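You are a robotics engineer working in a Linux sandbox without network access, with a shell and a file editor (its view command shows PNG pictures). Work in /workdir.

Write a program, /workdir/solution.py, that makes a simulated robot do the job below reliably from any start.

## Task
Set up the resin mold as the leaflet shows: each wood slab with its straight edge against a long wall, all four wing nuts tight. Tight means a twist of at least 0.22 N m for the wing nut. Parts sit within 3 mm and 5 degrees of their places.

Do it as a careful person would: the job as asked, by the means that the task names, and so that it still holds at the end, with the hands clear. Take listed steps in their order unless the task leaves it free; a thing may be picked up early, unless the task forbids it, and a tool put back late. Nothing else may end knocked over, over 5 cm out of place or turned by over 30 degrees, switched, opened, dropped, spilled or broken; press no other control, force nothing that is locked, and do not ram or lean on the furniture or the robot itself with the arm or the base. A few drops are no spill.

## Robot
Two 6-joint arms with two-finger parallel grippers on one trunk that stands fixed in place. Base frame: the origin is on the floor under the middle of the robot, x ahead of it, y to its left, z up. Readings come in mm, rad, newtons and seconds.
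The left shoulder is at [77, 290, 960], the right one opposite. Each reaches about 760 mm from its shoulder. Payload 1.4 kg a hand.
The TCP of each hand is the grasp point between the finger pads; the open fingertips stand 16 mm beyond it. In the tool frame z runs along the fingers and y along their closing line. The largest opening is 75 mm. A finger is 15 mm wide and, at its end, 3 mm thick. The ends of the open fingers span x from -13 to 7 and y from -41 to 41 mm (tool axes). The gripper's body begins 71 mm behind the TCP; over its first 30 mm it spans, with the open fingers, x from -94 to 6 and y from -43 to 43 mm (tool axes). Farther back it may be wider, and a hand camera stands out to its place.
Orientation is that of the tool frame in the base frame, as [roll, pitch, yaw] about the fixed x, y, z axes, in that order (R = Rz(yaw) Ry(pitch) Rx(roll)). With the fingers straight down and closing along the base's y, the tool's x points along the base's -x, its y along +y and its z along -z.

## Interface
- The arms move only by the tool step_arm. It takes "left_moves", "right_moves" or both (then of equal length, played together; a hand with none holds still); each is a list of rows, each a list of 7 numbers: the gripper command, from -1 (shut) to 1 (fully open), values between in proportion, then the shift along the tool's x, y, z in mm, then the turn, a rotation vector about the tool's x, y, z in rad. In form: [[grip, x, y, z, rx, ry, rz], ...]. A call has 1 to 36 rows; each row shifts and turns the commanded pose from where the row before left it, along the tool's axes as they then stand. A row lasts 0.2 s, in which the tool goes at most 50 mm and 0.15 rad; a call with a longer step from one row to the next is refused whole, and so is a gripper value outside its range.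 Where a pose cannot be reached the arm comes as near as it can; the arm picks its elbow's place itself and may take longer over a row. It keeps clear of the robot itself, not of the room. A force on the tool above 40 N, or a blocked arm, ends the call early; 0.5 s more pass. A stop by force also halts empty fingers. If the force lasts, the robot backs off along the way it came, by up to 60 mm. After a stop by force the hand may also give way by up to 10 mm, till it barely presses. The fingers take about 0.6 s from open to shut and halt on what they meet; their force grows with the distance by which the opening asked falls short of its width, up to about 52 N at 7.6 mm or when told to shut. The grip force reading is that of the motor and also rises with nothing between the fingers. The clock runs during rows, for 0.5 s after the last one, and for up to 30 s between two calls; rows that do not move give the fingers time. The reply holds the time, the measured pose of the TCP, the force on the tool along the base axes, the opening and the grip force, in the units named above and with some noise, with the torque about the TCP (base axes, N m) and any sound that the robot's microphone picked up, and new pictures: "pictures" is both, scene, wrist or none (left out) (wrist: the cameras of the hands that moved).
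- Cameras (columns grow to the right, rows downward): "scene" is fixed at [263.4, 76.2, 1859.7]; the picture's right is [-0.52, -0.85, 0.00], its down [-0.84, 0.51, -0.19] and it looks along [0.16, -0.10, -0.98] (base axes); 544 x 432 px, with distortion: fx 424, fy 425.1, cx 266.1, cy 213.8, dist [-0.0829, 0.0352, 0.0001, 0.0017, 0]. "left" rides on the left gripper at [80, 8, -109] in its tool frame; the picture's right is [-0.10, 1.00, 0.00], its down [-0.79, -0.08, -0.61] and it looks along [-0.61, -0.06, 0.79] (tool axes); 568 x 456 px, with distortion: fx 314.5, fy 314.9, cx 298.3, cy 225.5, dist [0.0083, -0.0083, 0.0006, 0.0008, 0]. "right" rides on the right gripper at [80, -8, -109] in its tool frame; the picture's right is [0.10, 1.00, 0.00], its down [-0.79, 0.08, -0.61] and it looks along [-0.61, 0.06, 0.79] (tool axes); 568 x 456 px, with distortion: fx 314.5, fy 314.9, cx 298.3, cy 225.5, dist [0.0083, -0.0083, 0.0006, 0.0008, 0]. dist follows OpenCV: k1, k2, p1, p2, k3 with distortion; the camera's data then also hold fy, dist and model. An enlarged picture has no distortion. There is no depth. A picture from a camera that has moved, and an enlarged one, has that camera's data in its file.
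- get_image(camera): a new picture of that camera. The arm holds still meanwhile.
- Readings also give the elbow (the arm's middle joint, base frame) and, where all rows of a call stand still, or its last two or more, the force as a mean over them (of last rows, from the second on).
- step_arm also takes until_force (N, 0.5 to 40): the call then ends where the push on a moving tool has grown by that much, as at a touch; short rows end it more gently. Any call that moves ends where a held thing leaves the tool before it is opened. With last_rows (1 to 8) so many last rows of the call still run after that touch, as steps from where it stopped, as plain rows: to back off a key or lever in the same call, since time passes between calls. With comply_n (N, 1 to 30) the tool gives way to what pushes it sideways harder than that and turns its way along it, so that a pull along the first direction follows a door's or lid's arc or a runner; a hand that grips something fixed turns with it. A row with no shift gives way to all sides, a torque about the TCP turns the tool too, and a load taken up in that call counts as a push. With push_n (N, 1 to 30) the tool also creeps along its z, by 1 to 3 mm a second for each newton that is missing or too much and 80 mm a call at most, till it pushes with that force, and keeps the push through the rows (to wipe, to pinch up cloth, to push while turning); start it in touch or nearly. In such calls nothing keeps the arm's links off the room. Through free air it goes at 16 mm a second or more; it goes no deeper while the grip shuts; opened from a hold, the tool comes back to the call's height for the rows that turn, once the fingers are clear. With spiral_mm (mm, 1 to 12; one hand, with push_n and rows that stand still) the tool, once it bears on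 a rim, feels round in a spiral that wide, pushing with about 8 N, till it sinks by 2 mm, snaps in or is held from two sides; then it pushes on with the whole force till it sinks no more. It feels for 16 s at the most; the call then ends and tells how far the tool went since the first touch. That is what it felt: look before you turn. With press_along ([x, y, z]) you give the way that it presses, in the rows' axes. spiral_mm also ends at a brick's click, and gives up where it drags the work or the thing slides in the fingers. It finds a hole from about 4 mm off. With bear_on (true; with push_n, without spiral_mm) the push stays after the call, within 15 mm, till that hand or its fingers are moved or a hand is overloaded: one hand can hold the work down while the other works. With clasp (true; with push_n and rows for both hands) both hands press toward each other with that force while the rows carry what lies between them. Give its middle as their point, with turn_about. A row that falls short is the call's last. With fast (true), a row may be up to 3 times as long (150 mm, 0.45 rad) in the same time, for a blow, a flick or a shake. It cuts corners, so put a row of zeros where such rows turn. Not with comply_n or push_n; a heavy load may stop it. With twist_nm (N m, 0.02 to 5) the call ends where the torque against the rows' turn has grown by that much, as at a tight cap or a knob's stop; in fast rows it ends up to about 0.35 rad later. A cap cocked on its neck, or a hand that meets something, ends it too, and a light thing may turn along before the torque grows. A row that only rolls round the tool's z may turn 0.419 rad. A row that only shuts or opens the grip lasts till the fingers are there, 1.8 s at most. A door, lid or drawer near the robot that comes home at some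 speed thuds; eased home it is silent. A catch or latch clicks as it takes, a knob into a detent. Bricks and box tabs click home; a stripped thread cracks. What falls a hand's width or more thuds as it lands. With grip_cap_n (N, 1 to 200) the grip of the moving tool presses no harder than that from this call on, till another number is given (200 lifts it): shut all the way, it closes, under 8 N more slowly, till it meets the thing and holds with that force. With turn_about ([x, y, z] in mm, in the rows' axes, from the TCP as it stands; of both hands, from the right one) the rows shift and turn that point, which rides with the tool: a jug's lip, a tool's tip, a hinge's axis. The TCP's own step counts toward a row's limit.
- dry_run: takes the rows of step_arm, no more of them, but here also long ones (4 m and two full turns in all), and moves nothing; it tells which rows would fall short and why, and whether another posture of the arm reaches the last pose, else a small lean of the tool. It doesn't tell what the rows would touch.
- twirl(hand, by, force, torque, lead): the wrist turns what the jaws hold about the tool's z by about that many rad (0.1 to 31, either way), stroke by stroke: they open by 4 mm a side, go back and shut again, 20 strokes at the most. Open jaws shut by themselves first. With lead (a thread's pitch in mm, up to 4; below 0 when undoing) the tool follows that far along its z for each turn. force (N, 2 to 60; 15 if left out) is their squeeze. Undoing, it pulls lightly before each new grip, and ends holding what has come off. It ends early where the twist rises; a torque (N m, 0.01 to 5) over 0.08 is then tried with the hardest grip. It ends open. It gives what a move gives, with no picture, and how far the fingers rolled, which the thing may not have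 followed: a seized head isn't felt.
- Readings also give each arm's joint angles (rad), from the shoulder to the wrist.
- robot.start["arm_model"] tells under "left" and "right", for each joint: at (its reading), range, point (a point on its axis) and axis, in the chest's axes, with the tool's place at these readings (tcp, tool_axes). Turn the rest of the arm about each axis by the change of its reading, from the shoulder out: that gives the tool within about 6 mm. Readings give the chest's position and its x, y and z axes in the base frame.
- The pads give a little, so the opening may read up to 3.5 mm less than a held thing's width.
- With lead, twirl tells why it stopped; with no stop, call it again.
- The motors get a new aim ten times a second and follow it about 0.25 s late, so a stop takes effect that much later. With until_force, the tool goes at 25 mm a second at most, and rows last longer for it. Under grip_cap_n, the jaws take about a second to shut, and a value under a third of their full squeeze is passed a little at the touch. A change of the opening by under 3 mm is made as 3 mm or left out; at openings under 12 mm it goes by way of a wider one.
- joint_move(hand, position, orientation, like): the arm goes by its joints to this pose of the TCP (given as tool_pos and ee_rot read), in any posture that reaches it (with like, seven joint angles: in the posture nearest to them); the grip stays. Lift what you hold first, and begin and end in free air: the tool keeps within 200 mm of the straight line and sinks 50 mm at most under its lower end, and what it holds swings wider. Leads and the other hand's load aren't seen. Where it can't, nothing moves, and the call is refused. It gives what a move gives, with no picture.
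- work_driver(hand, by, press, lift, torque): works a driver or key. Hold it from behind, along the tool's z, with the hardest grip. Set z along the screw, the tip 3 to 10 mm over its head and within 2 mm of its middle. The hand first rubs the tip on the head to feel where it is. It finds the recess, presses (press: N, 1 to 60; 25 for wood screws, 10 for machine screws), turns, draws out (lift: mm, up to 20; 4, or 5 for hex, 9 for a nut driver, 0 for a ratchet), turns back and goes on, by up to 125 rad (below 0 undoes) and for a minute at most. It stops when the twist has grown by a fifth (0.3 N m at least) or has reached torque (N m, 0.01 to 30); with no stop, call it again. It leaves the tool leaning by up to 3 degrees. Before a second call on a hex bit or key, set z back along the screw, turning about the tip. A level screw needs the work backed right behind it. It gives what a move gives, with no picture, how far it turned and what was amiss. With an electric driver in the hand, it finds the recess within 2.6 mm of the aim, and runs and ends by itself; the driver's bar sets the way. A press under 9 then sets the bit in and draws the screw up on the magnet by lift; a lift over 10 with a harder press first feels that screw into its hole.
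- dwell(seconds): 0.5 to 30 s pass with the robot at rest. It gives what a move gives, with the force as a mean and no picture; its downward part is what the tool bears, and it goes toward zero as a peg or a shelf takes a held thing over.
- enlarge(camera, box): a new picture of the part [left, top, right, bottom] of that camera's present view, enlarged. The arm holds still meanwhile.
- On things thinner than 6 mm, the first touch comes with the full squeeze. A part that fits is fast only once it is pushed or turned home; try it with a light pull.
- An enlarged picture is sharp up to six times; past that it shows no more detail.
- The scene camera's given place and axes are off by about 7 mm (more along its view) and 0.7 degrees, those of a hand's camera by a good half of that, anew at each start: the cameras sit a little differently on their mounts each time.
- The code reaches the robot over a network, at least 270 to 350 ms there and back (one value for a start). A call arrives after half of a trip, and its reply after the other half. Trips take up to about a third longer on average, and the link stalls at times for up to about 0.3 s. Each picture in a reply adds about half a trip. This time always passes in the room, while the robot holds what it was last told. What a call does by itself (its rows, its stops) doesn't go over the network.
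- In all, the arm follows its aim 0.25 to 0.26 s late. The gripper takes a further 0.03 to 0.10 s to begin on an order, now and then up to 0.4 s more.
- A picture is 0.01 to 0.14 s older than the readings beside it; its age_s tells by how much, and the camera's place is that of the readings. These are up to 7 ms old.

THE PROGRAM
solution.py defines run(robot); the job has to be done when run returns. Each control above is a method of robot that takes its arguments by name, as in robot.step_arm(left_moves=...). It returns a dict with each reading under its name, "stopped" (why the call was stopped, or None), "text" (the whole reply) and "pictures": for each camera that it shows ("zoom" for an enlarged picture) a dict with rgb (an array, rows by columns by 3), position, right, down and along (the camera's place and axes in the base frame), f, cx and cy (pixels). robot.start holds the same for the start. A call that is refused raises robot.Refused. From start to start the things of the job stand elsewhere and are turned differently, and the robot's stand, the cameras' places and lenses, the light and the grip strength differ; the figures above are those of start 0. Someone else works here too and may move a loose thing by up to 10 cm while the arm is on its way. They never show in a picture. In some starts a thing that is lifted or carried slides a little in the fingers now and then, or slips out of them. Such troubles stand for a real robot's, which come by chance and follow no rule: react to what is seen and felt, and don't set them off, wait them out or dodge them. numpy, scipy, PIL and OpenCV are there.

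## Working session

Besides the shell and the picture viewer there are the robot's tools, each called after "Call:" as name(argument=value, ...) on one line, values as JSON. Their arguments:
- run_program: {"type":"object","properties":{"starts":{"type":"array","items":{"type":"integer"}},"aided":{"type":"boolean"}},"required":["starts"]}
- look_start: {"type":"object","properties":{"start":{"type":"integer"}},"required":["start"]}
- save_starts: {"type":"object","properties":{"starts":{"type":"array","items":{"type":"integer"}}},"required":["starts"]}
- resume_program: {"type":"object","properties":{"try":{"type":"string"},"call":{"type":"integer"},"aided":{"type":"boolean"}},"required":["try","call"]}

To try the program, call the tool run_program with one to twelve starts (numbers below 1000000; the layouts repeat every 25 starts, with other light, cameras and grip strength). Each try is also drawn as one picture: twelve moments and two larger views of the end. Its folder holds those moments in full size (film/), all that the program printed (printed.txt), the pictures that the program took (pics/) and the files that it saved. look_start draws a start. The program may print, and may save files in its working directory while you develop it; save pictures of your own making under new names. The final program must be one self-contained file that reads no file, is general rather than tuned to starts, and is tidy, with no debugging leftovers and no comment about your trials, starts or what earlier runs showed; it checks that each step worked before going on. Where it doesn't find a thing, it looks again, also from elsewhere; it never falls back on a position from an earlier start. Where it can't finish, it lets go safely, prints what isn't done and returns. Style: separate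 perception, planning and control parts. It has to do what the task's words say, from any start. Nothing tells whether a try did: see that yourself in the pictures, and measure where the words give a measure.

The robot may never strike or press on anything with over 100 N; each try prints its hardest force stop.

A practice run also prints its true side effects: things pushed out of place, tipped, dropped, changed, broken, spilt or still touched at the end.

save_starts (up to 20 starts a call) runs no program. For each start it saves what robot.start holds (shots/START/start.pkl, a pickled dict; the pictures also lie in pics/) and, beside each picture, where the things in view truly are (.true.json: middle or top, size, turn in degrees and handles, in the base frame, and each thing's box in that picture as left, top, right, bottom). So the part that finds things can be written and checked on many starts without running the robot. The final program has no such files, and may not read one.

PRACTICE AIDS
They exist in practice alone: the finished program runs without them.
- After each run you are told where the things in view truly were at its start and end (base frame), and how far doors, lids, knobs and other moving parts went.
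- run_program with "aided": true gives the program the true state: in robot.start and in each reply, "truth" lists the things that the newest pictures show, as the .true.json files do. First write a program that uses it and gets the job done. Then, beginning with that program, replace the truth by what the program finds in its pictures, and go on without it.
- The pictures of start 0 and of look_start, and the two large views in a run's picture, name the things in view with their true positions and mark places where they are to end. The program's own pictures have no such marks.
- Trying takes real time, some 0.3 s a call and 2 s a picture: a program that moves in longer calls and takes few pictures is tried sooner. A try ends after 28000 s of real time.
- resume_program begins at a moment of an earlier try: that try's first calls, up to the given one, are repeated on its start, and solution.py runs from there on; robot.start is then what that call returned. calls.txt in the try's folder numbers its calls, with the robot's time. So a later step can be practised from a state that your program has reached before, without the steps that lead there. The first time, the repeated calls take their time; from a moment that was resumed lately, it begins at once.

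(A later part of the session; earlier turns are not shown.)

```bash
cd /workdir && cat src/c_belief.py src/d_vision.py
```

```text
# ======================================================================================
# Perception: what is believed about the poses, and how surely
# ======================================================================================
class Node:
    """A pose relative to a parent's. Its state moves by twists in the parent's axes."""

    def __init__(self, parent, local):
        self.parent, self.state, self.slot = parent, local, None

    @property
    def pose(self):
        return self.state if self.parent is None else self.parent.pose @ self.state

    def step(self, change):
        self.state = nudged(self.state, change)

    def twists(self):
        """How the node moves, as a twist about the origin, for each entry of its state."""
        axes = np.eye(3) if self.parent is None else self.parent.pose[:3, :3]
        return np.block([[axes, skew(self.pose[:3, 3]) @ axes], [np.zeros((3, 3)), axes]])


class Body(Node):
    """A part, with how much of it the last fit saw and how much of that agreed.

    One that may have fallen can lie on its side, or on other parts.
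    """

    def __init__(self, shape, parent, local):
        super().__init__(parent, local)
        self.shape, self.seen, self.support, self.fallen = shape, 0.0, 0.0, False

    @property
    def upright_pose(self):
        """The pose of the part's usual shape; of those that look alike, the one that is most nearly upright."""
        frames = [self.pose @ flat(0, 0, 0, turn) @ self.shape.upright for turn in np.arange(0, 6, self.shape.period)]
        return max(frames, key=lambda frame: round(frame[2, 2], 3))


class Hand(Node):
    """Where a tool truly is, given the readings: the arm's foot, joints and links are all a little off."""
    FOOT, ZERO, FLEX, PLAY = (slice(6 * i, 6 * i + 6) for i in range(4))
    USUAL = np.r_[0, 0, 0, 0, -0.014, 0, np.zeros(6), 0, 0.0012, 0.002, 0.012, 0.005, 0, np.zeros(6)]
    PLAY_SPREAD = np.array([2.2, 1.0, 1.2, 1.6, 1.6, 1.5]) / 1000
    SPREAD = np.r_[2, 2, 2, 0.003, 0.006, 0.001, 0.012, 0.015, 0.012, 0.035, 0.035, 0.045,
                   0, 0.001, 0.002, 0.01, 0.015, 0, PLAY_SPREAD]

    def __init__(self, foot):
        super().__init__(None, self.USUAL)
        self.foot, self.joints, self.torques = foot, np.zeros(6), np.zeros(6)

    def read(self, joints):
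        self.joints, self.torques = joints, weight_torques(joints)

    def errors(self, torques):
        return self.state[self.ZERO] + self.state[self.FLEX] * torques + self.state[self.PLAY]

    @property
    def true_foot(self):
        return nudged(self.foot, self.state[self.FOOT])

    @property
    def pose(self):
        return self.true_foot @ arm_chain(self.joints + self.errors(self.torques))[2]

    def joints_for(self, tool):
        """The joint readings at which the tool is truly at this pose, and the arm's stretch."""
        joints, stretch = arm_joints(inv(self.true_foot) @ tool)
        return joints - self.errors(weight_torques(joints)), stretch

    def pose_at(self, joints):
        return self.true_foot @ arm_chain(joints + self.errors(weight_torques(joints)))[2]

    def step(self, change):
        self.state = self.state + change

    def twists(self):
        foot = self.true_foot
        points, axes, _ = arm_chain(self.joints + self.errors(self.torques))
        axes = axes @ foot[:3, :3].T
        joints = np.c_[np.cross(apply(foot, points), axes), axes].T
        return np.hstack([Node(None, foot).twists(), joints, joints * self.torques, joints])


class Belief:
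    """The joint uncertainty of all nodes: a Kalman filter whose mean the nodes hold."""

    def __init__(self):
        self.nodes, self.covariance = [], np.zeros((0, 0))

    def add(self, node, sigma):
        size = len(self.covariance)
        node.slot = slice(size, size + len(sigma))
        self.covariance = np.pad(self.covariance, (0, len(sigma)))
        self.nodes.append(node)
        self.loosen(node, sigma)
        return node

    def loosen(self, node, sigma):
        self.covariance[node.slot, node.slot] += np.diag(np.square(sigma))

    def forget(self, node, sigma, part=slice(None)):
        """Makes a node's state, or a part of it, this uncertain and unrelated to the rest."""
        entries = np.arange(len(self.covariance))[node.slot][part]
        self.covariance[entries], self.covariance[:, entries] = 0, 0
        self.covariance[entries, entries] = np.square(sigma)

    def twists(self, node):
        out = np.zeros((6, len(self.covariance)))
        while node is not None:
            if node.slot is not None:
                out[:, node.slot] = node.twists()
            node = node.parent
        return out

    def relative(self, node, other):
        """How the node moves against the other, as a twist about its own origin, for each entry."""
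        twists = self.twists(node) - self.twists(other)
        twists[:3] -= skew(node.pose[:3, 3]) @ twists[3:]
        return twists

    def step(self, change):
        for node in self.nodes:
            node.step(change[node.slot])

    def save(self):
        return [node.state for node in self.nodes], self.covariance.copy()

    def restore(self, saved):
        states, covariance = saved
        self.nodes, self.covariance = self.nodes[:len(states)], covariance.copy()
        for node, state in zip(self.nodes, states):
            node.state = state


# ======================================================================================
# Perception: pictures, and fitting the models to their edges
# ======================================================================================
def picture_pose(picture):
    axes = np.array([picture["right"], picture["down"], picture["along"]], float).T
    return pose(Rotation.from_matrix(axes).as_matrix(), picture["position"])


class View:
    """One picture with its lens's data."""

    def __init__(self, picture):
        self.rgb = np.ascontiguousarray(picture["rgb"], np.float32)
        self.size = np.array(self.rgb.shape[1::-1])
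        self.focal = np.array([picture["f"], picture.get("fy", picture["f"])], float)
        self.centre = np.array([picture["cx"], picture["cy"]], float) - 0.5
        self.dist = np.asarray(picture.get("dist", np.zeros(5)), float)

    def project(self, points):
        """Pixels of points that are given in the camera's axes."""
        xy = np.clip(points[..., :2] / np.maximum(points[..., 2:], 1.0), -1.6, 1.6)
        x, y = xy[..., 0], xy[..., 1]
        k1, k2, p1, p2, k3 = self.dist
        r2 = x * x + y * y
        radial = 1 + r2 * (k1 + r2 * (k2 + r2 * k3))
        bent = np.stack([x * radial + 2 * p1 * x * y + p2 * (r2 + 2 * x * x),
                         y * radial + p1 * (r2 + 2 * y * y) + 2 * p2 * x * y], axis=-1)
        return bent * self.focal + self.centre

    def shows(self, pixels, border=3):
        return ((pixels > border) & (pixels < self.size - 1 - border)).all(axis=-1)

    def sample(self, pixels):
        grid = pixels.reshape(len(pixels), -1, 2).astype(np.float32)
        out = cv2.remap(self.rgb, grid[..., 0], grid[..., 1], cv2.INTER_CUBIC, borderMode=cv2.BORDER_REPLICATE)
        return out.reshape(pixels.shape[:-1] + (3,)).clip(0, 255)


def tint(rgb):
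    """Redness, blueness and brightness on logarithmic scales."""
    log = np.log(rgb + 12.0)
    return np.stack([log[..., 0] - log[..., 1], log[..., 2] - log[..., 1], log[..., 1]], axis=-1)


def hidden(eye, points, blockers):
    """Which points lie behind one of the blockers: (pose, solids, margin)."""
    out = np.zeros(len(points), bool)
    for frame, solids, margin in blockers:
        back = inv(frame)
        local_eye, local = apply(back, eye), apply(back, points)
        for solid in solids:
            out |= solid.hides(local_eye, local, margin)
    return out


def face_tint(view, lens, body, blockers):
    """The usual tint of what shows of a body's top face, or None."""
    frame, shape = body.pose, body.shape
    if shape.face is None:
        return np.zeros(3)
    world = apply(frame, shape.face)
    pixels = view.project(apply(inv(lens), world))
    shown = view.shows(pixels)
    shown[shown] = ~hidden(lens[:3, 3], world[shown], blockers + [(frame, shape.extras, 0.7)])
    return np.median(tint(view.sample(pixels[shown])), axis=0) if shown.sum() >= 3 else None


def find_edges(view, lens, body, blockers, reach):
    """Looks across each visible edge of a body, up to reach pixels to either side.

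    Returns the edge points, their normals in the picture, for each the positions along
    the normal and the merits of the best few edges found there, and the points' weights.
    """
    frame = body.pose
    to_camera = inv(lens) @ frame
    points, tangents, normals, kinds = body.shape.edges(inv(to_camera)[:3, 3])
    local = apply(to_camera, points)
    pixels = view.project(local)
    keep = view.shows(pixels) & (local[:, 2] > 30)
    if keep.sum() >= 6:
        keep[keep] = ~hidden(lens[:3, 3], apply(frame, points[keep]), blockers)
    face = face_tint(view, lens, body, blockers) if keep.sum() >= 6 else None
    if face is None:
        return None
    points, tangents, normals, kinds, pixels = (a[keep] for a in (points, tangents, normals, kinds, pixels))
    along = view.project(apply(to_camera, points + 0.5 * tangents)) - pixels
    outward = view.project(apply(to_camera, points + 0.5 * normals)) - pixels
    weight = np.minimum(norm(along, axis=1), 1.5)
    along /= np.maximum(norm(along, axis=1, keepdims=True), 1e-9)
    across = along[:, ::-1] * [1, -1]
    across *= np.where((across * outward).sum(axis=1) < 0, -1, 1)[:, None]

    offsets = np.arange(-reach - 4, reach + 4.1, 0.5)
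    line = pixels[:, None] + offsets[:, None] * across[:, None]
    profile = sum(view.sample(line + k * along[:, None]) for k in (-1, 0, 1)) / 3
    strength = 2 * norm(ndimage.gaussian_filter1d(profile, 1.5, axis=1, order=1), axis=2)
    tints = tint(ndimage.uniform_filter1d(profile, 3, axis=1))
    inside, outside = np.roll(tints, 5, axis=1), np.roll(tints, -5, axis=1)
    scale = np.where(kinds[:, None, None] == HUE_EDGE, [0.25, 0.25, 1.2],
                     [0.09, 0.09, 0.55 if body.shape.colour == "metal" else 0.3])
    like_inside, like_outside = (1 / (1 + (((t - face) / scale) ** 2).sum(axis=2)) for t in (inside, outside))
    darker_inside = np.clip((outside - inside)[..., 2] / 0.3, 0, 1)
    bounding = like_inside * (1.15 - like_outside)
    fitting = np.choose(kinds[:, None], [bounding, bounding, darker_inside, 0.4])
    merit = fitting * strength ** 2 / (strength ** 2 + 49)
    before, after = np.roll(strength, 1, axis=1), np.roll(strength, -1, axis=1)
    merit *= (strength > before) & (strength >= after) & (strength > 3) & (np.abs(offsets) <= reach)
    exact = offsets + 0.25 * (before - after) / np.minimum(before - 2 * strength + after, -1e-6)
    best = np.argsort(-merit, axis=1)[:, :3]
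    found = np.take_along_axis(exact, best, axis=1) + (pixels * across).sum(axis=1, keepdims=True)
    return points, across, found, np.take_along_axis(merit, best, axis=1), weight


def fit(belief, views, camera, bodies, screens=list, reaches=(10, 5, 2.5), start=None):
    """Updates the belief till the bodies' edges and those in the views agree.

    All views are from the camera as it stands. screens() lists what else hides things.
    start is a change of the belief's state to begin from.
    """
    size = len(belief.covariance)
    moved = np.zeros(size) if start is None else start.copy()
    belief.step(moved)
    coarsest = min(view.focal[0] for view in views)
    for reach in reaches:
        matches, lens = [], camera.pose
        blockers = [(body.pose, body.shape.solids, 1.0) for body in bodies]
        for (index, body), view in itertools.product(enumerate(bodies), views):
            others = [] if body.shape.face is None else screens() + blockers[:index] + blockers[index + 1:]
            zoom = view.focal[0] / coarsest
            edges = find_edges(view, lens, body, others, np.ceil(reach * zoom))
            if edges is not None:
                matches.append((body, view, zoom, edges))
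        for width in np.geomspace(0.6, 0.2, 4) * reach:
            information, gradient = np.zeros((size, size)), np.zeros(size)
            tally = {body: np.zeros(2) for body in bodies}
            lens, camera_twists = camera.pose, belief.twists(camera)
            for body, view, zoom, (points, across, found, merit, weight) in matches:
                world = apply(body.pose, points)
                local = apply(inv(lens), world)
                errors = (view.project(local) * across).sum(axis=1, keepdims=True) - found
                trust = merit / (1 + (errors / (width * zoom)) ** 2) ** 2
                pick = trust.argmax(axis=1)[:, None]
                error, trust, merit = (np.take_along_axis(a, pick, axis=1)[:, 0] for a in (errors, trust, merit))
                tally[body] += [weight.sum(), weight @ ((np.abs(error) < 0.6 + 0.5 * zoom) & (merit > 0.04))]
                pull = across * view.focal / local[:, 2:]
                pull = np.c_[pull, -(pull * local[:, :2]).sum(axis=1) / local[:, 2]] @ lens[:3, :3].T
                slopes = np.c_[pull, np.cross(world, pull)]
                weights = weight * trust / (zoom * (0.9 + 0.3 * width) ** 2)
                twists = belief.twists(body) - camera_twists
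                information += twists.T @ (slopes.T @ (slopes * weights[:, None])) @ twists
                gradient += twists.T @ (slopes.T @ (weights * error))
            system = np.eye(size) + belief.covariance @ information
            change = np.linalg.solve(system, belief.covariance @ (information @ moved - gradient)) - moved
            belief.step(change)
            moved += change
    covariance = np.linalg.solve(system, belief.covariance)
    belief.covariance = (covariance + covariance.T) / 2
    for body, (seen, agreeing) in tally.items():
        body.seen, body.support = seen, agreeing / max(seen, 1)
    return matches


# ======================================================================================
# Perception: colours, and searching for things by them
# ======================================================================================
# Tints relative to the table's: usual value and tolerance.
COLOURS = {"table": ((0, 0, -0.1), (0.06, 0.06, 0.6)),
           "blue": ((-0.54, 0.37, -0.2), (0.2, 0.13, 0.3)),
           "white": ((-0.16, -0.05, 0.35), (0.08, 0.07, 0.25)),
           "metal": ((-0.15, -0.04, 0.1), (0.06, 0.06, 0.55)),
           "paper": ((-0.15, -0.08, 0.0), (0.07, 0.08, 0.4)),
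           "maple": ((0.0, -0.36, 0.17), (0.1, 0.12, 0.35)),
           "walnut": ((0.1, -0.2, -0.6), (0.08, 0.08, 0.35))}


def table_tint(view):
    """The tint of the pink table top: the commonest colour that is neither grey nor wood."""
    tints = tint(cv2.blur(view.rgb, (5, 5))[::4, ::4]).reshape(-1, 3)
    pink = tints[(tints[:, 0] > 0.07) & (tints[:, 1] > -0.08) & (tints.sum(axis=1) > 4.3)
                 & (tints[:, 0] + tints[:, 1] > 0.12) & (tints[:, 0] > tints[:, 1])]
    if len(pink) < 100:
        return None
    middle = np.median(pink, axis=0)
    near = pink[norm((pink - middle)[:, :2], axis=1) < 0.06]
    return np.r_[np.median(near[:, :2], axis=0), np.percentile(near[:, 2], 65)] if len(near) else middle


def likeness(tints, colour, table):
    """How well each tint is the colour's, from 0 to 1."""
    usual, tolerance = COLOURS[colour]
    off = (((tints - table - usual) / tolerance) ** 2).sum(axis=-1)
    return (1 / (1 + (off / 2) ** 2)).astype(np.float32)


def clear_pixels(view, lens, blockers):
    """1 where none of the blockers covers the picture, else 0."""
    mask = np.ones(view.rgb.shape[:2], np.float32)
    for frame, solids, _ in blockers:
        for solid in solids:
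            corners = apply(inv(lens) @ frame, solid.corners)
            corners[:, 2] = np.maximum(corners[:, 2], 10)
            pixels = corners[:, :2] / corners[:, 2:] * view.focal + view.centre
            cv2.fillConvexPoly(mask, cv2.convexHull(pixels.round().astype(np.int32)), 0)
    return cv2.erode(mask, np.ones((5, 5), np.uint8))


def sweep(belief, view, camera, bodies, table, blockers=()):
    """The change of the belief that moves the bodies, as one, to where their colours agree best."""
    lens, pivot = camera.pose, bodies[0].pose[:3, 3]
    clear, tints = clear_pixels(view, lens, blockers), tint(cv2.GaussianBlur(view.rgb, (0, 0), 0.8))
    maps = {body.shape.colour: (likeness(tints, body.shape.colour, table) - 0.4) * clear for body in bodies}
    probes = []
    for body in bodies:
        shape = body.shape
        every = max(1, len(shape.rim) // 70)
        rim, outward = shape.rim[::every], shape.outward[::every]
        depth = min(6.0, shape.width / 4)
        points = np.vstack([rim - depth * outward, rim + depth * outward])
        probes.append((shape.colour, apply(body.pose, points) - pivot, np.repeat([every, -0.7 * every], len(rim))))
    relative = belief.relative(bodies[0], camera)
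    covariance = relative @ belief.covariance @ relative.T + np.diag(spread(0.05, 0.01) ** 2)
    root, random = np.linalg.cholesky(covariance), np.random.default_rng(0)
    samples = 1.3 * random.normal(size=(2000, 6))
    for blur in (6, 4, 3, 2, 1.5, 1):
        twists = samples @ root.T
        turns, scores = Rotation.from_rotvec(twists[:, 3:]).as_matrix(), np.zeros(len(twists))
        for colour, points, weights in probes:
            moved = points @ turns.transpose(0, 2, 1) + pivot + twists[:, None, :3]
            pixels = view.project(apply(inv(lens), moved)).astype(np.float32)
            soft = cv2.GaussianBlur(maps[colour], (0, 0), blur)
            scores += cv2.remap(soft, pixels[..., 0], pixels[..., 1], cv2.INTER_LINEAR) @ weights
        scores -= 0.004 * np.abs(scores).max() * (samples ** 2).sum(axis=1)
        best = samples[np.argsort(-scores)[:25]]
        mix = random.integers(len(best), size=(3, 800))
        samples = np.vstack([best, best[mix[0] // 2] + 0.5 * (best[mix[1]] - best[mix[2]])])
    return belief.covariance @ relative.T @ np.linalg.solve(covariance, root @ best[0])


class TopView:
    """What some views from one place show of a level plane, seen from straight above."""

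    def __init__(self, views, lens, blockers, z, bounds, step):
        self.step, self.origin = step, np.asarray(bounds[0], float)
        xs, ys = (np.arange(low, high, step) for low, high in zip(*bounds))
        local = apply(inv(lens), np.dstack([*np.meshgrid(xs, ys), np.full((len(ys), len(xs)), z)])).astype(np.float32)
        rgb, self.known = np.zeros(local.shape, np.float32), np.zeros(local.shape[:2], bool)
        for view in sorted(views, key=lambda view: view.focal[0]):
            pixels = view.project(local).astype(np.float32)
            clear = cv2.remap(clear_pixels(view, lens, blockers), pixels, None, cv2.INTER_NEAREST) > 0
            shown = clear & view.shows(pixels, 0) & (local[..., 2] > 30)
            rgb[shown] = cv2.remap(cv2.GaussianBlur(view.rgb, (0, 0), 0.7), pixels, None, cv2.INTER_LINEAR)[shown]
            self.known |= shown
        self.tints = tint(rgb)

    def likeness(self, colour, table):
        return likeness(self.tints, colour, table) * self.known

    def cells(self, points):
        return ((np.asarray(points)[..., :2] - self.origin) / self.step).round().astype(np.int32)

    def keep_within(self, outline):
        mask = cv2.fillConvexPoly(np.zeros(self.known.shape, np.uint8), self.cells(outline), 1)
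        self.known &= cv2.dilate(mask, np.ones((round(40 / self.step),) * 2, np.uint8)) > 0

    def places(self, scores, yaws, least, size, count):
        """The places (x, y, yaw) with the best scores, none within a rectangle of this size round another."""
        scores, out = scores.copy(), []
        while len(out) < count and scores.max() > least:
            row, column = np.unravel_index(scores.argmax(), scores.shape)
            out.append((*(self.origin + self.step * np.array([column, row])), yaws[row, column]))
            taken = apply(flat(*out[-1][:2], 0, out[-1][2]), at_height(rectangle(*size), 0))
            cv2.fillConvexPoly(scores, self.cells(taken), -1)
        return out


def table_outline(top, table):
    """The corners of the table's top, from its colour."""
    mask = cv2.morphologyEx((top.likeness("table", table) > 0.5).astype(np.uint8), cv2.MORPH_OPEN, np.ones((5, 5)))
    count, labels, stats, _ = cv2.connectedComponentsWithStats(mask)
    large = 1 + np.flatnonzero(stats[1:, cv2.CC_STAT_AREA] > 0.1 * stats[1:, cv2.CC_STAT_AREA].max())
    cells = cv2.findNonZero(np.isin(labels, large).astype(np.uint8))
    return top.origin + top.step * cv2.convexHull(cells)[:, 0]


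def propose_long(top, shape, table, count, perched):
    """Places (x, y, yaw) where a face of the shape's colour and size stands out; unless perched, from the table."""
    colour, around = top.likeness(shape.colour, table), top.likeness("table", table)
    if shape.kind is NUT:
        colour *= 1 - top.likeness("white", table)
    reach = int(np.hypot(shape.length, shape.width) / 2 / top.step) + 8
    best, best_yaw = np.zeros_like(colour), np.zeros_like(colour)
    for yaw in rad(np.arange(0, 180, 15 if shape.kind is NUT else 3)):
        masks = []
        for grown in (-3, 3, 17):
            corners = rectangle(shape.length + grown, np.ptp(shape.outline[:, 1]) + grown) @ rot_z(yaw)[:2, :2].T
            masks.append(cv2.fillConvexPoly(np.zeros((2 * reach + 1,) * 2, np.float32),
                                            (16 * (corners / top.step + reach)).astype(np.int32), 1, shift=4))
        face, ring = masks[0] / masks[0].sum(), (masks[2] - masks[1]) / (masks[2] - masks[1]).sum()
        score = cv2.filter2D(colour, -1, face - 0.8 * ring, borderType=cv2.BORDER_CONSTANT)
        if not perched:
            score *= 0.3 + 0.7 * cv2.filter2D(around, -1, ring)
        best_yaw[score > best] = yaw
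        best = np.maximum(best, score)
    return top.places(best, best_yaw, 0.05 if shape.kind is NUT else 0.1, (1.5 * shape.length, 2 * shape.width), count)


def propose_nuts(top, shape, table, count, perched):
    """Places (x, y, 0) where a dark spot lies in a light, grey ring."""
    radius = top.step * np.hypot(*np.mgrid[-30:31, -30:31])

    def mean(image, inner, outer):
        kernel = ((radius >= inner) & (radius <= outer)).astype(np.float32)
        return cv2.filter2D(image.astype(np.float32), -1, kernel / kernel.sum())

    light = top.tints[..., 2]
    contrast = np.clip(mean(light, 5, 8) - mean(light, 0, 2.5), 0, 1)
    grey = mean(top.likeness(shape.colour, table), 5, 8)
    score = contrast * grey * (mean(top.known, 0, 9) > 0.9)
    if not perched:
        score *= mean(top.likeness("table", table), 14, 28)
    return top.places(score, 0 * score, 0.02, (26, 26), count)


def match_silhouette(view, lens, table, solids, frames):
    """Which of the frames, shifted on the table, makes the solids best fill a patch that is not table; and how well."""
    middle = frames[0][:3, 3]
    centre, *steps = view.project(apply(inv(lens), middle + np.eye(3, k=-1)))
    steps = np.transpose(steps - centre)
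    half = int(32 * norm(steps, 2))
    patch = 1 - likeness(tint(cv2.getRectSubPix(view.rgb, (2 * half + 1,) * 2, tuple(centre))), "table", table)
    options = []
    for frame in frames:
        mask = np.zeros_like(patch)
        for solid in solids:
            pixels = view.project(apply(inv(lens) @ frame, solid.corners)) - centre + half
            cv2.fillConvexPoly(mask, cv2.convexHull((16 * pixels).astype(np.int32)), 1, shift=4)
        rim = cv2.dilate(mask, np.ones((half // 12 * 2 + 1,) * 2)) - mask
        scores = cv2.filter2D(patch, -1, mask / mask.sum() - rim / rim.sum())[half // 2:-half // 2, half // 2:-half // 2]
        shift = np.linalg.solve(steps, np.add(cv2.minMaxLoc(scores)[3], half // 2 - half))
        options.append((-scores.max(), (shifted(frame, [*shift, 0]), float(scores.max()))))
    return cheapest(options)


def edge_score(view, lens, body, blockers, slack=1.0):
    """How much edge lies within slack pixels of where the body's edges should be, and how much could."""
    edges = find_edges(view, lens, body, blockers, np.ceil(slack + 0.5))
    if edges is None:
        return np.zeros(2)
    points, across, found, merit, weight = edges
    errors = (view.project(apply(inv(lens) @ body.pose, points)) * across).sum(axis=1, keepdims=True) - found
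    return np.array([weight @ (merit / (1 + (errors / slack) ** 4)).max(axis=1), weight.sum()])
```

```bash
cd /workdir && cat src/e_world.py
```

```text
# ======================================================================================
# Perception: the map of the table and the parts
# ======================================================================================
TABLE_HEIGHT, TABLE_SPREAD = 740.0, 25.0  # a work table's usual height, till the cameras tell
WORK_AREA = np.array([[150.0, -750.0], [900.0, 850.0]])


def on_plane(shift, turn_deg):
    """The spread of a thing that lies on a level face."""
    return spread([shift, shift, 0.05], [0.03, 0.03, turn_deg])


class Sight:
    """Pictures from one place of a camera, with what hides things in them."""

    def __init__(self, camera, views, screens):
        self.camera, self.views, self.screens = camera, views, screens
        self.table = table_tint(views[0])


class Relief:
    """How high things stand on the table, as a grid. Zones are outlines to keep free."""
    STEP = 2.0

    def __init__(self, world, but=(), zones=()):
        self.level, self.grown = world.level, {}
        layers = [(outline, self.level + 5) for outline in zones]
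        solids = [(frame, solid) for frame, steps, _ in world.furniture() for solid in steps]
        for body in world.resting():
            if body not in but:
                solids += [(body.pose, solid) for solid in body.shape.extras]
                corners = apply(body.pose, at_height(body.shape.footprint, body.shape.height))
                layers.append((corners, corners[:, 2].max()))
        for frame, solid in solids:
            corners = apply(frame, solid.corners)
            layers.append((cv2.convexHull(corners[:, :2].astype(np.float32))[:, 0], corners[:, 2].max()))
        self.heights = np.full(self.cells(WORK_AREA[1])[::-1], self.level, np.float32)
        self.last = self.cells(WORK_AREA[1]) - 1
        for outline, top in sorted(layers, key=lambda layer: layer[1]):
            cv2.fillPoly(self.heights, [self.cells(outline)], float(top))

    def cells(self, points):
        return ((points[..., :2] - WORK_AREA[0]) / self.STEP).round().astype(np.int32)

    def clearance(self, points, margin):
        """How high the points are over everything within the margin to their sides."""
        if margin not in self.grown:
            size = 2 * round(margin / self.STEP) + 1
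            self.grown[margin] = cv2.dilate(self.heights, cv2.getStructuringElement(cv2.MORPH_ELLIPSE, (size, size)))
        columns, rows = np.clip(self.cells(points), 0, self.last).T
        return (points[:, 2] - self.grown[margin][rows, columns]).min()

    def resting(self, shape, x, y, yaw):
        """The pose against the table in which a part at this place comes to rest on what lies under it."""
        xs, slopes = np.linspace(-0.48, 0.48, 41) * shape.length, np.linspace(-0.3, 0.3, 61) * (shape.kind is not NUT)
        cells = np.clip(self.cells(apply(flat(x, y, 0, yaw), np.outer(xs, [1, 0, 0]))), 0, self.last)
        profile = ndimage.grey_opening(self.heights[cells[:, 1], cells[:, 0]], 3) - self.level
        heights = (profile - np.outer(slopes, xs)).max(axis=1)
        best = np.argmin(heights + np.abs(slopes))
        return flat(x, y, heights[best], yaw) @ pose(rot_y(-np.arctan(slopes[best])))


class World:
    """Where the table and the parts are believed to be."""

    def __init__(self):
        self.belief = Belief()
        self.table = self.belief.add(Node(None, flat(0, 0, TABLE_HEIGHT)), spread([0, 0, TABLE_SPREAD], 0))
        self.bodies = [self.belief.add(Body(shape, None, np.eye(4)), np.zeros(6))
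                       for shape, count in KIT.items() for _ in range(count)]
        self.base = self.bodies[0]
        self.outline, self.leaflet = None, None

    @property
    def level(self):
        return self.table.pose[2, 3]

    def known(self, shape=None):
        return [body for body in self.bodies if body.parent is not None and shape in (None, body.shape)]

    def lost(self, shape=None):
        return [body for body in self.bodies if body.parent is None and shape in (None, body.shape)]

    def loose(self, shape=None):
        return [body for body in self.known(shape) if body.parent is self.table and body is not self.base]

    def mounted(self, shape=None):
        return [body for body in self.known(shape) if body.parent is self.base]

    def resting(self):
        return [body for body in self.known() if not isinstance(body.parent, Hand)]

    def attach(self, body, parent, local, sigma):
        body.parent, body.state = parent, local
        self.belief.forget(body, sigma)

    def perch(self, body, place, shift, turn_deg):
        """Puts a body at a place against the table; if that is on other parts, its height and tilt are unsure."""
        loft = spread([0, 0, 4], [8, 8, 0]) * (place[2, 3] > 3)
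        self.attach(body, self.table, place, on_plane(shift, turn_deg) + loft)

    def lay(self, body, frame, shift=3.0, turn_deg=2.0):
        self.attach(body, self.table, flat(frame[0, 3], frame[1, 3], 0, yaw_of(frame)), on_plane(shift, turn_deg))

    def lose(self, body):
        self.attach(body, None, np.eye(4), np.zeros(6))
        body.shape = body.shape.kind

    def blockers(self, sight, but):
        return sight.screens() + [(body.pose, body.shape.solids, 1.0) for body in self.known() if body is not but]

    def in_sight(self, sight):
        lens, view, out = inv(sight.camera.pose), sight.views[0], []
        for body in self.known():
            local = apply(lens @ body.pose, body.shape.rim[::8])
            if (view.shows(view.project(local)) & (local[:, 2] > 30)).any():
                out.append(body)
        return out

    def refine(self, sight, reaches=(8, 4, 2.5), start=None, extra=()):
        """Fits everything in sight to the pictures."""
        for body in self.bodies:
            body.seen, body.support = 0.0, 0.0
        return fit(self.belief, sight.views, sight.camera, self.in_sight(sight) + list(extra), sight.screens,
                   reaches, start)

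    def group(self, body):
        """The body and what is mounted on it."""
        return [body] + [other for other in self.known() if other.parent is body]

    def agreement(self, bodies=None):
        """How much edge of the bodies the last fit saw, and the share of it that agreed."""
        bodies = bodies or self.bodies
        seen = sum(body.seen for body in bodies)
        return seen, sum(body.seen * body.support for body in bodies) / max(seen, 1)

    def confirms(self, body, least=0.6):
        return self.agreement(self.group(body))[1] > least

    def update(self, sight, doubts=None, wide=False):
        """Fits all in sight. Where that goes badly it searches by colour: first for a shift of the
        whole view, then for each doubted body within its spread."""
        before, outcomes, doubts = self.belief.save(), [], doubts or {}
        large = [body for body in self.in_sight(sight) if body.shape.kind is not NUT]
        still = [body for body in large if body.parent is not sight.camera.parent]
        searches = [(None, []), (None, still)][::-1 if wide else 1]
        searches += [(body, [other for other in self.group(body) if other in large]) for body in doubts]
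        for doubted, group in searches:
            if outcomes and (not group or sight.table is None):
                continue
            self.belief.restore(before)
            if doubted is not None:
                self.belief.loosen(doubted, doubts[doubted])
            start = None
            if group and sight.table is not None:
                start = sweep(self.belief, sight.views[0], sight.camera, group, sight.table, sight.screens())
            self.refine(sight, start=start)
            seen, share = self.agreement()
            tallies = [(body.seen, body.support) for body in self.bodies]
            outcomes.append((seen * (share - 0.5) - 5 * len(outcomes), self.belief.save(), tallies))
            if share > 0.75 and all(self.confirms(body, 0.7) for body in doubts):
                break
        _, best, tallies = max(outcomes, key=lambda outcome: outcome[0])
        self.belief.restore(best)
        for body, tally in zip(self.bodies, tallies):
            body.seen, body.support = tally

    def drop_missing(self):
        """Gives up the loose parts that should have shown well in the last fit, and did not."""
        missing = [body for body in self.loose() if body.seen > 0.12 * len(body.shape.rim) + 25 and body.support < 0.3]
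        for body in missing:
            self.lose(body)
        return missing

    def sharpest(self, sight, body):
        """The most enlarged of the views that show the body's middle."""
        local = apply(inv(sight.camera.pose), body.pose[:3, 3] + UP * body.shape.height)
        return max(sight.views, key=lambda view: view.focal[0] * view.shows(view.project(local), 10))

    def align_wings(self, sight, nut):
        """Turns a nut about its axis to where its wings show best."""
        local, lens, blockers, view = nut.state, sight.camera.pose, self.blockers(sight, nut), self.sharpest(sight, nut)
        turns, scores = rad(np.arange(0, 180, 6)), []
        for turn in turns:
            nut.state = local @ flat(0, 0, 0, turn)
            scores.append(edge_score(view, lens, nut, blockers, 1.5) @ [1, -0.1])
        nut.state = local @ flat(0, 0, 0, turns[np.argmax(scores)])

    def try_place(self, sight, body, shape, place):
        """Fits a lost body, in this shape, from a proposed place; returns how well it agrees, and where."""
        before, nut, body.shape = self.belief.save(), shape.kind is NUT, shape
        self.perch(body, place, 8, 15 if nut else 4)
        blockers, lens, fill = self.blockers(sight, body), sight.camera.pose, 1.0
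        views = [self.sharpest(sight, body)] if nut else sight.views[1:] or sight.views
        if shape in LYING[NUT]:
            frames = [body.pose @ flat(0, 0, 0, turn) for turn in rad(np.arange(0, 360, 12))]
            frame, fill = match_silhouette(views[0], lens, sight.table, shape.extras, frames)
            self.perch(body, inv(self.table.pose) @ frame, 1, 5)
        for reaches in ((8, 4), (4, 2.5))[shape in LYING[NUT]:]:
            fit(self.belief, views, sight.camera, [body], lambda: blockers, reaches)
            if nut and reaches[0] == 8:
                self.align_wings(sight, body)
                self.belief.loosen(body, on_plane(2, 10))
        log('      try', shape.name, shape is shape.kind, deg6(difference(place, np.eye(4))), deg6(difference(body.state, np.eye(4))), '%.0f %.2f %.2f' % (body.seen, body.support, fill))
        quality, place = body.support * min(1, body.seen / (25 if nut else 120), 0.4 + fill), body.state
        self.belief.restore(before)
        self.lose(body)
        return quality, shape, place

    def propose(self, sight, shape, perched):
        """Places against the table where a lost part may lie in this shape: on the table itself, or on other parts."""
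        eye, level = sight.camera.pose[:3, 3], self.level + max(shape.height, 10)
        covers = [(body.pose, body.shape.solids, 0) for body in self.known()
                  if not perched or body.shape.colour == shape.colour]
        top = TopView(sight.views, sight.camera.pose, sight.screens() + self.furniture() + covers, level,
                      WORK_AREA, 1.0 if shape is NUT else 2.0)
        top.keep_within(self.outline)
        count = len(self.lost(shape.kind)) + 2 + 2 * (shape.kind is NUT) + 2 * perched
        spots = (propose_nuts if shape is NUT else propose_long)(top, shape, sight.table, count, perched)
        if not perched:
            return [flat(x, y, 0, yaw) for x, y, yaw in spots]
        relief, places = Relief(self), []
        for x, y, yaw in spots:
            rests = {height: relief.resting(shape, *([x, y] + (eye[:2] - [x, y]) * height / (eye[2] - level)), yaw)
                     for height in range(0, 56, 5)}
            places.append(cheapest((abs(place[2, 3] - height), place) for height, place in rests.items()))
        return [place for place in places if place[2, 3] > 3]

    def find_again(self, sight, body):
        """Searches the pictures for a loose part that does not show where it was believed to be."""
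        last, hints = body.state, []
        if body.shape.kind is NUT:
            lens, blockers, view = sight.camera.pose, self.blockers(sight, body), self.sharpest(sight, body)
            for dx, dy in itertools.product(range(-12, 13, 3), repeat=2):
                body.state = shifted(last, (dx, dy, 0))
                hints.append((edge_score(view, lens, body, blockers, 4) @ [1, -0.1], body.state))
        self.lose(body)
        self.discover(sight, [body.shape], [place for _, place in sorted(hints, key=lambda hint: hint[0])[-4:]], 0.62)
        self.refine(sight, (4, 2.5))

    def discover(self, sight, kinds=KIT, hints=(), least=0.72):
        """Searches the pictures for the parts that are lost, also at the hinted places."""
        for kind in kinds:
            lost = sorted(self.lost(kind), key=lambda body: body.fallen)
            if not lost or sight.table is None:
                continue
            trials, fallen = [], lost[-1].fallen
            for shape in [kind] + LYING.get(kind, []) * fallen:
                places = [*hints, *self.propose(sight, shape, False), *(self.propose(sight, shape, True) if fallen else [])]
                turns = [0] if kind is NUT else np.arange(0, shape.period - 0.1, np.pi)
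                trials += [self.try_place(sight, lost[0], shape, place @ flat(0, 0, 0, turn)) for place in places for turn in turns]
            for quality, shape, place in sorted(trials, key=lambda trial: -trial[0]):
                if lost and quality > least:
                    lost[-1].shape = shape
                    self.perch(lost[-1], place, 6, 3)
                    log('   found', shape.name, shape is kind, '%.2f' % quality, deg6(difference(place, np.eye(4))), self.overlaps(lost[-1]))
                    if self.overlaps(lost[-1]):
                        self.lose(lost[-1])
                    else:
                        lost.pop()
            if kind is BASE and self.known(BASE):
                self.refine(sight)
                if self.base.pose[0, 1] < 0:
                    self.base.state = self.base.state @ flat(0, 0, 0, np.pi)
                if self.leaflet is None:
                    self.find_leaflet(sight)

    def find_leaflet(self, sight):
        """The leaflet leans on its stand behind the base's first place: finds the outline of its grey sheet."""
        view, lens, half = sight.views[0], inv(sight.camera.pose), LEAFLET_WIDTH / 2
        grey = likeness(tint(cv2.blur(view.rgb, (2, 2))), "paper", sight.table)
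        rim, ways = along_line([(half, 0), (half, LEAFLET_HEIGHT), (-half, LEAFLET_HEIGHT), (-half, 0), (half, 0)], 20)
        inward = ways[:, ::-1] * [-1, 1]
        bands = np.array([rim + 6 * inward, rim - 6 * inward]) @ [[0, 1, 0], [LEAFLET_SLOPE, 0, 1]]

        def contrast(frame):
            pixels = view.project(apply(lens @ frame, bands)).astype(np.float32)
            inner, outer = cv2.remap(grey, pixels, None, cv2.INTER_LINEAR)
            return (inner - 0.7 * outer).mean()

        x, y = self.base.pose[:2, 3]
        self.leaflet = max((flat(x + dx, y + dy, self.level, rad(yaw)) for dx in range(112, 190, 6)
                            for dy in range(-140, 141, 6) for yaw in range(-6, 7, 2)), key=contrast)

    def find_outline(self, sight):
        self.outline = table_outline(TopView(sight.views, sight.camera.pose, [], self.level, WORK_AREA, 2.0), sight.table)

    def on_table(self, points):
        """How far inside the table's edges each point is."""
        outline = self.outline.astype(np.float32)
        return np.array([cv2.pointPolygonTest(outline, (float(x), float(y)), True) for x, y, *_ in points])

    def furniture(self):
        """The leaflet on its stand, as blockers."""
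        if self.leaflet is None:
            return []
        ys = (-LEAFLET_WIDTH / 2 - 8, LEAFLET_WIDTH / 2 + 8)
        steps = [Solid(box((0.85 * LEAFLET_SLOPE * z - 5, LEAFLET_DEPTH), ys, (0, z + 30)))
                 for z in np.arange(0, LEAFLET_HEIGHT, 30)]
        return [(self.leaflet, steps, 0.0)]

    def overlaps(self, body):
        inner = apply(body.pose, body.shape.face * [1, 1, 0] + [0, 0, 3])
        return any((other.shape.solids[0].distance(apply(inv(other.pose), inner)) < -1).mean() > 0.1
                   for other in self.known() if other is not body)
```

```bash
cd /workdir && cat src/f_planning.py
```

```text
# ======================================================================================
# Planning
# ======================================================================================
MOST_STRETCH = 513.0
OVERHANG = 13.0  # how far the base may stand out over the table's edge, with its feet still on the table


def hanging(hand, point, lean=0.0, roll=0.0):
    """The tool pointing down at a point; at no roll its camera is toward the arm's foot, and it leans that way."""
    azimuth = np.arctan2(*(np.asarray(point) - hand.foot[:3, 3])[1::-1])
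    return pose(rot_z(azimuth) @ rot_y(-lean) @ rot_z(roll) @ DOWN, point)


def strain(hand, tool):
    """How near the arm's limits the pose is: 0 is easy, infinite is beyond them."""
    joints, stretch = hand.joints_for(tool)
    room = np.minimum(joints - JOINT_LIMITS[0], JOINT_LIMITS[1] - joints).min()
    if stretch > MOST_STRETCH or room < 0.05:
        return np.inf
    return max(0, (stretch - 470) / 30) ** 2 + max(0, (0.2 - room) / 0.12) ** 2


def drawn_in(hand, tool, radius=np.inf):
    """The pose, moved toward the arm's foot till it is within the radius and within reach."""
    way = (tool[:3, 3] - hand.foot[:3, 3]) * [1, 1, 0]
    for distance in np.arange(min(radius, norm(way)), 180, -4):
        nearer = shifted(tool, way * (distance / norm(way) - 1))
        if strain(hand, nearer) < np.inf:
            return nearer
    return None


def parking_pose(hand, eye):
    """A folded pose, out to the arm's own side, that hides least of the work area from the eye."""
    spots = np.array([(x, y, TABLE_HEIGHT) for x in range(300, 700, 40) for y in range(-500, 700, 40)], float)
    rays = (spots - eye) / norm(spots - eye, axis=1, keepdims=True)
    options = []
    for azimuth, height in itertools.product(rad(np.arange(15, 101, 17)), (930, 1010)):
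        way = np.sign(hand.foot[1, 3]) * azimuth
        tool = hanging(hand, (*(hand.foot[:2, 3] + 200 * np.array([np.cos(way), np.sin(way)])), height))
        joints = apply(hand.foot, arm_chain(hand.joints_for(tool)[0])[0])
        links = along_line([*joints[1:5], tool[:3, 3]], 30)[0] - eye
        hidden_share = (norm(np.cross(links[:, None], rays), axis=2).min(axis=0) < 60).mean()
        options.append((hidden_share + 0.01 * abs(azimuth - 1) + strain(hand, tool), tool))
    return cheapest(options)


def lookouts(hand):
    """Poses from which the hand's camera sees, by turns, all of the table that the arm can reach."""
    for (radius, lean), azimuth in itertools.product(((390, 5), (240, -10)), rad([-40, -5, 30, 65])):
        way = np.sign(hand.foot[1, 3]) * azimuth
        point = (*(hand.foot[:2, 3] + radius * np.array([np.cos(way), np.sin(way)])), TABLE_HEIGHT + 190)
        yield hanging(hand, point, rad(lean))


def hover(hand, relief, points, tool, least):
    """The lowest pose over the given one in which the points, in the tool's axes, are well clear."""
    for height in np.arange(least, 200, 10):
        above = drawn_in(hand, raised(tool, height))
        if above is not None and relief.clearance(apply(above, points), 12) > 10:
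            return above
    return None


def route(hand, relief, points, goal):
    """Joint readings that lead from where the hand is to the goal, with the points clear of everything."""
    first, last = hand.joints, hand.joints_for(goal)[0]
    ends = [hand.pose, goal]
    tight = [min(10, relief.clearance(apply(end, points), 12)) for end in ends]
    ways = [[]]
    for height, radius in itertools.product((80, 100, 120, 145, 180), (np.inf, 420, 320)):
        vias = [drawn_in(hand, raised(end, max(0, relief.level + height - end[2, 3])), radius) for end in ends]
        if all(via is not None for via in vias):
            vias = [hand.joints_for(via)[0] for via in vias]
            ways += [vias[:1], vias[1:], vias]

    def shortfall(way):
        worst = 0.0
        for a, b in zip([first, *way], [*way, last]):
            for joints in np.linspace(a, b, 2 + int(np.abs((b - a) * [30, 20, 20, 15, 15, 8]).max())):
                tool = hand.pose_at(joints)
                wanted = min(25, *(gap - 2 + 0.15 * norm(tool[:3, 3] - end[:3, 3]) for gap, end in zip(tight, ends)))
                worst = max(worst, wanted - relief.clearance(apply(tool, points), 12))
        return worst

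    ways.sort(key=lambda way: np.abs(np.diff([first, *way, last], axis=0)).sum() + 0.1 * len(way))
    free = next((way for way in ways if shortfall(way) == 0), None)
    return [*(min(ways, key=shortfall) if free is None else free), last]


class Grasp:
    """A way to hold a part by its long sides, with the tool leaning about its closing line.

    Only an exact grasp will do for mounting. Short is by how much the fingertips stop before a nut's middle,
    room by how much the fingers open wider than the part.
    """
    TIP_HEIGHTS = {LONG_WALL: 6.0, SHORT_WALL: 7.0, WALNUT: 3.5, MAPLE: 3.5, BAR: 6.0, NUT: 2.5}

    def __init__(self, shape, offset, turn, lean, short=0.0, room=16.0):
        low, high = shape.sides(offset)
        self.shape, self.width = shape, high - low
        self.opening = 52.0 if shape is NUT else self.width + room
        rotation = rot_z(turn) @ rot_y(-lean) @ DOWN
        tips = box((-7, 6), [0], [FINGERTIP]) @ rotation.T
        pinch = rotation[:, 2] * (14 if shape is NUT else 8) + rot_z(turn)[:, 0] * short
        self.tool = pose(rotation, (offset - pinch[0], (low + high) / 2 - pinch[1],
                                    self.TIP_HEIGHTS[shape] + short / 2 - tips[:, 2].min()))
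        slope = np.subtract(shape.sides(offset + 4), shape.sides(offset - 4))[1] / 8 if shape in SLAB_PLACES else 0
        self.cost = (offset / 30) ** 2 + (lean / rad(25)) ** 2 + (slope / 0.25) ** 2 + short + 16 - room
        self.exact = abs(offset) <= 40 and abs(lean) < rad(36)
        if shape is NUT:
            overlap = max(NutShape.WING[:, 0].max() * abs(np.cos(turn)), 6) - short
            self.cost += min(2.0, (wrap(turn, np.pi) / rad(20)) ** 2) + 5 * max(0, 2 - overlap)
            self.exact = abs(wrap(turn, np.pi)) < rad(16) and lean == 0

    def strain(self, hand, frame):
        return strain(hand, frame @ self.tool)

    def fits(self, relief, frame, opening):
        return relief.clearance(apply(frame @ self.tool, hand_points(round(opening))), 2) > 1


@functools.cache
def grasps(shape):
    """The ways to hold a shape, the best first."""
    if shape is NUT:
        ways = [(0, turn, rad(lean), short) for turn in rad(np.arange(0, 360, 15))
                for lean, short in ((0, 0), (15, 0), (30, 0), (40, 0), (47, 0), (53, 0), (55, 4), (56, 8), (57, 12), (58, 16))]
    else:
        offsets = [offset for offset in range(-60, 61, 10) if abs(offset) < shape.length / 3]
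        ways = [*itertools.product(offsets, (0, np.pi), rad([-22, -11, 0, 10, 20, 28, 35, 43])),
                *itertools.product(offsets[::2], (0, np.pi), rad([0, 20, 35]), [0], [5])]
    return sorted((Grasp(shape, *way) for way in ways), key=lambda grasp: grasp.cost)


def holds(arms, relief, frame, candidates, opening=None):
    """The cost of each pair of an arm and a grasp that works on a part at this pose."""
    out = {}
    for grasp in candidates:
        costs = {(arm, grasp): grasp.cost / 2 + grasp.strain(arm.hand, frame) for arm in arms}
        if min(costs.values()) < np.inf and grasp.fits(relief, frame, opening(grasp) if opening else grasp.opening):
            out.update((hold, cost) for hold, cost in costs.items() if cost < np.inf)
    return out


def free_places(world, relief, shape):
    """Places on the table, near the robot, where a part has room all round; its ends may overhang."""
    out, near, margin = [], world.outline[:, 0].min(), 30 if shape is NUT else 10
    for x, y in itertools.product(np.arange(max(near + 28, 270), 580, 22), np.arange(-540, 700, 25)):
        for yaw in np.arange(0, shape.period - 0.1, np.pi / 8):
            place = flat(x, y, world.level, yaw)
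            if (relief.clearance(apply(place, np.vstack([shape.sole, shape.sole * 0.4])), margin) > -1
                    and world.on_table(apply(place, rectangle(shape.length / 2, shape.width) @ np.eye(2, 3))).min() > 14):
                out.append(place)
    return out


def best_few(costs, count=8):
    """The cheapest holds of each arm and each way round."""
    groups = {}
    for arm, grasp in sorted(costs, key=costs.get):
        groups.setdefault((arm, grasp.tool[1, 1] > 0), []).append((arm, grasp))
    return sorted((hold for group in groups.values() for hold in group[:count]), key=costs.get)


class Transfer:
    """One carry of a part: by which arm, in which grasp and to which pose; final unless to a stop on the way."""

    def __init__(self, cost, body, hold, place, final):
        self.cost, self.body, (self.arm, self.grasp), self.place, self.final = cost, body, hold, place, final


def release_opening(grasp):
    return grasp.opening if grasp.shape is NUT else grasp.width + 6


def plan_transfer(world, arms, body, goals, zones=(), last_arms=None):
    """The next carry that brings a part toward one of the goals, or just out of the zones; None if it is out of reach."""
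    shape, others = body.shape, Relief(world, [body])
    starts = holds(arms, Relief(world), body.pose, grasps(shape))
    exact = [grasp for grasp in grasps(shape) if grasp.exact]
    ends = {}
    for goal in goals:
        for (arm, grasp), cost in holds(last_arms or arms, others, goal, exact, release_opening).items():
            cost += grasp.strain(arm.hand, raised(goal, 55)) / 2
            if cost < ends.get((arm, grasp), (np.inf,))[0]:
                ends[arm, grasp] = cost, goal
    plans = [Transfer(starts[hold] + cost, body, hold, goal, True) for hold, (cost, goal) in ends.items() if hold in starts]
    best = min(plans, key=lambda plan: plan.cost, default=None)
    if not starts or (goals and not ends) or (best and best.cost < 4):
        return best

    firsts, seconds = best_few(starts), best_few({hold: cost for hold, (cost, _) in ends.items()})
    places = free_places(world, Relief(world, [body], zones), shape)
    for place in sorted(places, key=lambda place: norm(place[:2, 3] - body.pose[:2, 3])):
        toll = 2 + norm(place[:2, 3] - body.pose[:2, 3]) / 250
        if best and toll + starts[firsts[0]] + (ends[seconds[0]][0] if goals else 0) > best.cost:
            break

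        def first_fit(choices, cost_of):
            for arm, grasp in choices:
                cost = cost_of((arm, grasp)) + grasp.cost / 2 + grasp.strain(arm.hand, place)
                if cost < np.inf and grasp.fits(others, place, grasp.opening):
                    return cost, (arm, grasp)
            return np.inf, None

        onward = first_fit(seconds, lambda hold: ends[hold][0])[0] if goals else 0
        cost, hold = first_fit(firsts, starts.get) if onward < np.inf else (np.inf, None)
        if toll + cost + onward < (best.cost if best else np.inf):
            best = Transfer(toll + cost + onward, body, hold, place, False)
    return best


def plan_rake(world, arms, body):
    """For a long part out of reach: an arm, and the poses between which its open fingers pull the part nearer."""
    relief, others, options = Relief(world), Relief(world, [body]), []
    for arm, side, offset, lean in itertools.product(arms, (-1, 1), np.linspace(-0.4, 0.4, 9), rad([15, 25, 35, 42, 48])):
        rotation = rot_z(side * np.pi / 2) @ rot_y(-lean) @ DOWN
        tip = (offset * body.shape.length, side * (body.shape.width / 2 + 7 + body.shape.height * np.tan(lean)), 4)
        start = body.pose @ pose(rotation, tip - rotation @ [6, 0, FINGERTIP])
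        way = -side * body.pose[:3, 1]
        outward = (start[:3, 3] - arm.hand.foot[:3, 3]) * [1, 1, 0]
        gain, cost = -way @ outward / norm(outward), strain(arm.hand, start) + 8 * offset ** 2 + lean
        if gain < 0.2 or cost == np.inf or relief.clearance(apply(start, hand_points(50)), 2) < 1:
            continue
        for length in (130, 100, 70, 45):
            end, frame = shifted(start, way * length), shifted(body.pose, way * (length - 25))
            if (strain(arm.hand, end) < np.inf and others.clearance(apply(end, hand_points(50)), 2) > 1
                    and world.on_table([frame[:3, 3]])[0] > 50):
                crowded = others.clearance(apply(frame, body.shape.sole), 2) < -1
                options.append((cost - gain * length / 25 + 3 * crowded, (arm, start, end)))
    return cheapest(options)


def plan_nudge(world, arms, slab, x):
    """An arm, and the poses between which its shut fingers push a slab toward its wall at this x of the slab."""
    relief, options = Relief(world), []
    for arm, turn, lean, room in itertools.product(arms, (0, np.pi), rad([-22, -11, 0, 10, 20, 28, 35]), (12, 9)):
        rotation = rot_z(turn) @ rot_y(-lean) @ DOWN
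        tips = box((-7, 6), [0], [FINGERTIP]) @ rotation.T
        edge = slab.shape.sides(x)[1]
        local = pose(rotation, (x - 10 * rotation[0, 2], edge + room, 4 - tips[:, 2].min()))
        start, end = slab.pose @ local, world.base.pose @ SLAB_PLACES[slab.shape] @ shifted(local, [0, 3 - room, 0])
        cost = strain(arm.hand, start) + strain(arm.hand, end) + (lean / rad(25)) ** 2 - room / 10 + 0.5 * arm.parked
        if cost < np.inf and relief.clearance(apply(start, hand_points(0)), 2) > 1:
            options.append((cost, (arm, start, end)))
    return cheapest(options)


def plan_strokes(hand, stud):
    """The strain of half turns round a stud, and the tool's yaw against the stud's axes in their middle."""
    def worst(yaw):
        return max(strain(hand, stud @ flat(0, 0, z, yaw + turn) @ pose(DOWN))
                   for z in (18, 42) for turn in np.linspace(-np.pi / 2, np.pi / 2 + 0.2, 5))

    ahead = yaw_of(inv(stud) @ hanging(hand, stud[:3, 3]) @ pose(DOWN))
    return min((worst(ahead + rad(roll)) + abs(roll + 5) / 200, ahead + rad(roll)) for roll in (-15, -5, 5))


def surround(shape, frame, margin):
    """The corners of a rectangle on the table round a part at this pose."""
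    corners = rectangle(shape.length + 2 * margin, shape.width + 2 * margin)
    return apply(frame, at_height(corners, 0))[:, :2].astype(np.float32)


def swept_zone(start, goal):
    """The outline of the table that the base covers on its way, with room for a finger round its goal."""
    return cv2.convexHull(np.vstack([surround(BASE, start, 3), surround(BASE, goal, 18)]))[:, 0]


def in_zone(world, zone):
    """The loose parts that reach into an outline."""
    return [body for body in world.loose()
            if any(cv2.pointPolygonTest(zone, (float(x), float(y)), False) > 0 for x, y, _ in apply(body.pose, body.shape.sole))]


def supported(world, berth, slack=0.0):
    """Whether the base rests safely on the table at this place."""
    corners = BASE.outline + [0, OVERHANG + slack] * (BASE.outline < 0)
    return world.on_table(apply(berth, at_height(corners, 0))).min() > 0


def near_berth(world, y):
    """The place for the base at this y that is as near the arms as the table's edge allows, or None."""
    berths = (flat(x, y, world.level, -np.pi / 2) for x in np.arange(400, 520, 2.0))
    return next((berth for berth in berths if supported(world, berth)), None)


def screwing_strain(arms, berth):
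    """The strain of turning round the hardest of the studs, with the base at this place."""
    return max(min(plan_strokes(arm.hand, berth @ place)[0] for arm in arms) for place in NUT_PLACES)


def screwing_berth(world, arms):
    """The nearest place for the base, along the table's edge, at which an arm can turn round every stud."""
    options = [(1000, world.base.pose)]
    for berth in (near_berth(world, y) for y in np.arange(-320, 321, 20)):
        if berth is not None:
            crowd = len(in_zone(world, swept_zone(world.base.pose, berth)))
            options.append((3 * screwing_strain(arms, berth) + abs(berth - world.base.pose)[1, 3] / 150 + 5 * crowd, berth))
    return cheapest(options)


def plan_retreat(world, arms, body):
    """The nearest place for the base that leaves room for the fingers round a loose part."""
    base, start = world.base, world.base.state
    try:
        for step in sorted(itertools.product(range(-240, 241, 30), (-30, 0, 30)), key=norm)[1:]:
            base.state = slid(start, *step)
            berth, zone = base.pose, cv2.convexHull(np.vstack([surround(BASE, frame, 0) for frame in (start, base.state)]))
            if (supported(world, berth, 5) and not in_zone(world, zone)
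                    and holds(arms, Relief(world), body.pose, grasps(body.shape))):
                return berth
        return None
    finally:
        base.state = start


def plan_tow(world, arms, goal):
    """The arm, the mounted part and the grasp on it by which the base is best slid to the goal."""
    relief, options = Relief(world), []
    for handle in world.mounted(BAR) or world.mounted(LONG_WALL):
        for (arm, grasp), cost in holds(arms, relief, handle.pose, grasps(handle.shape)).items():
            lever = abs((handle.state @ grasp.tool)[0, 3]) / 100
            cost += grasp.cost + grasp.strain(arm.hand, goal @ handle.state) + lever
            options.append((cost, (arm, handle, grasp)))
    return cheapest(options)
```

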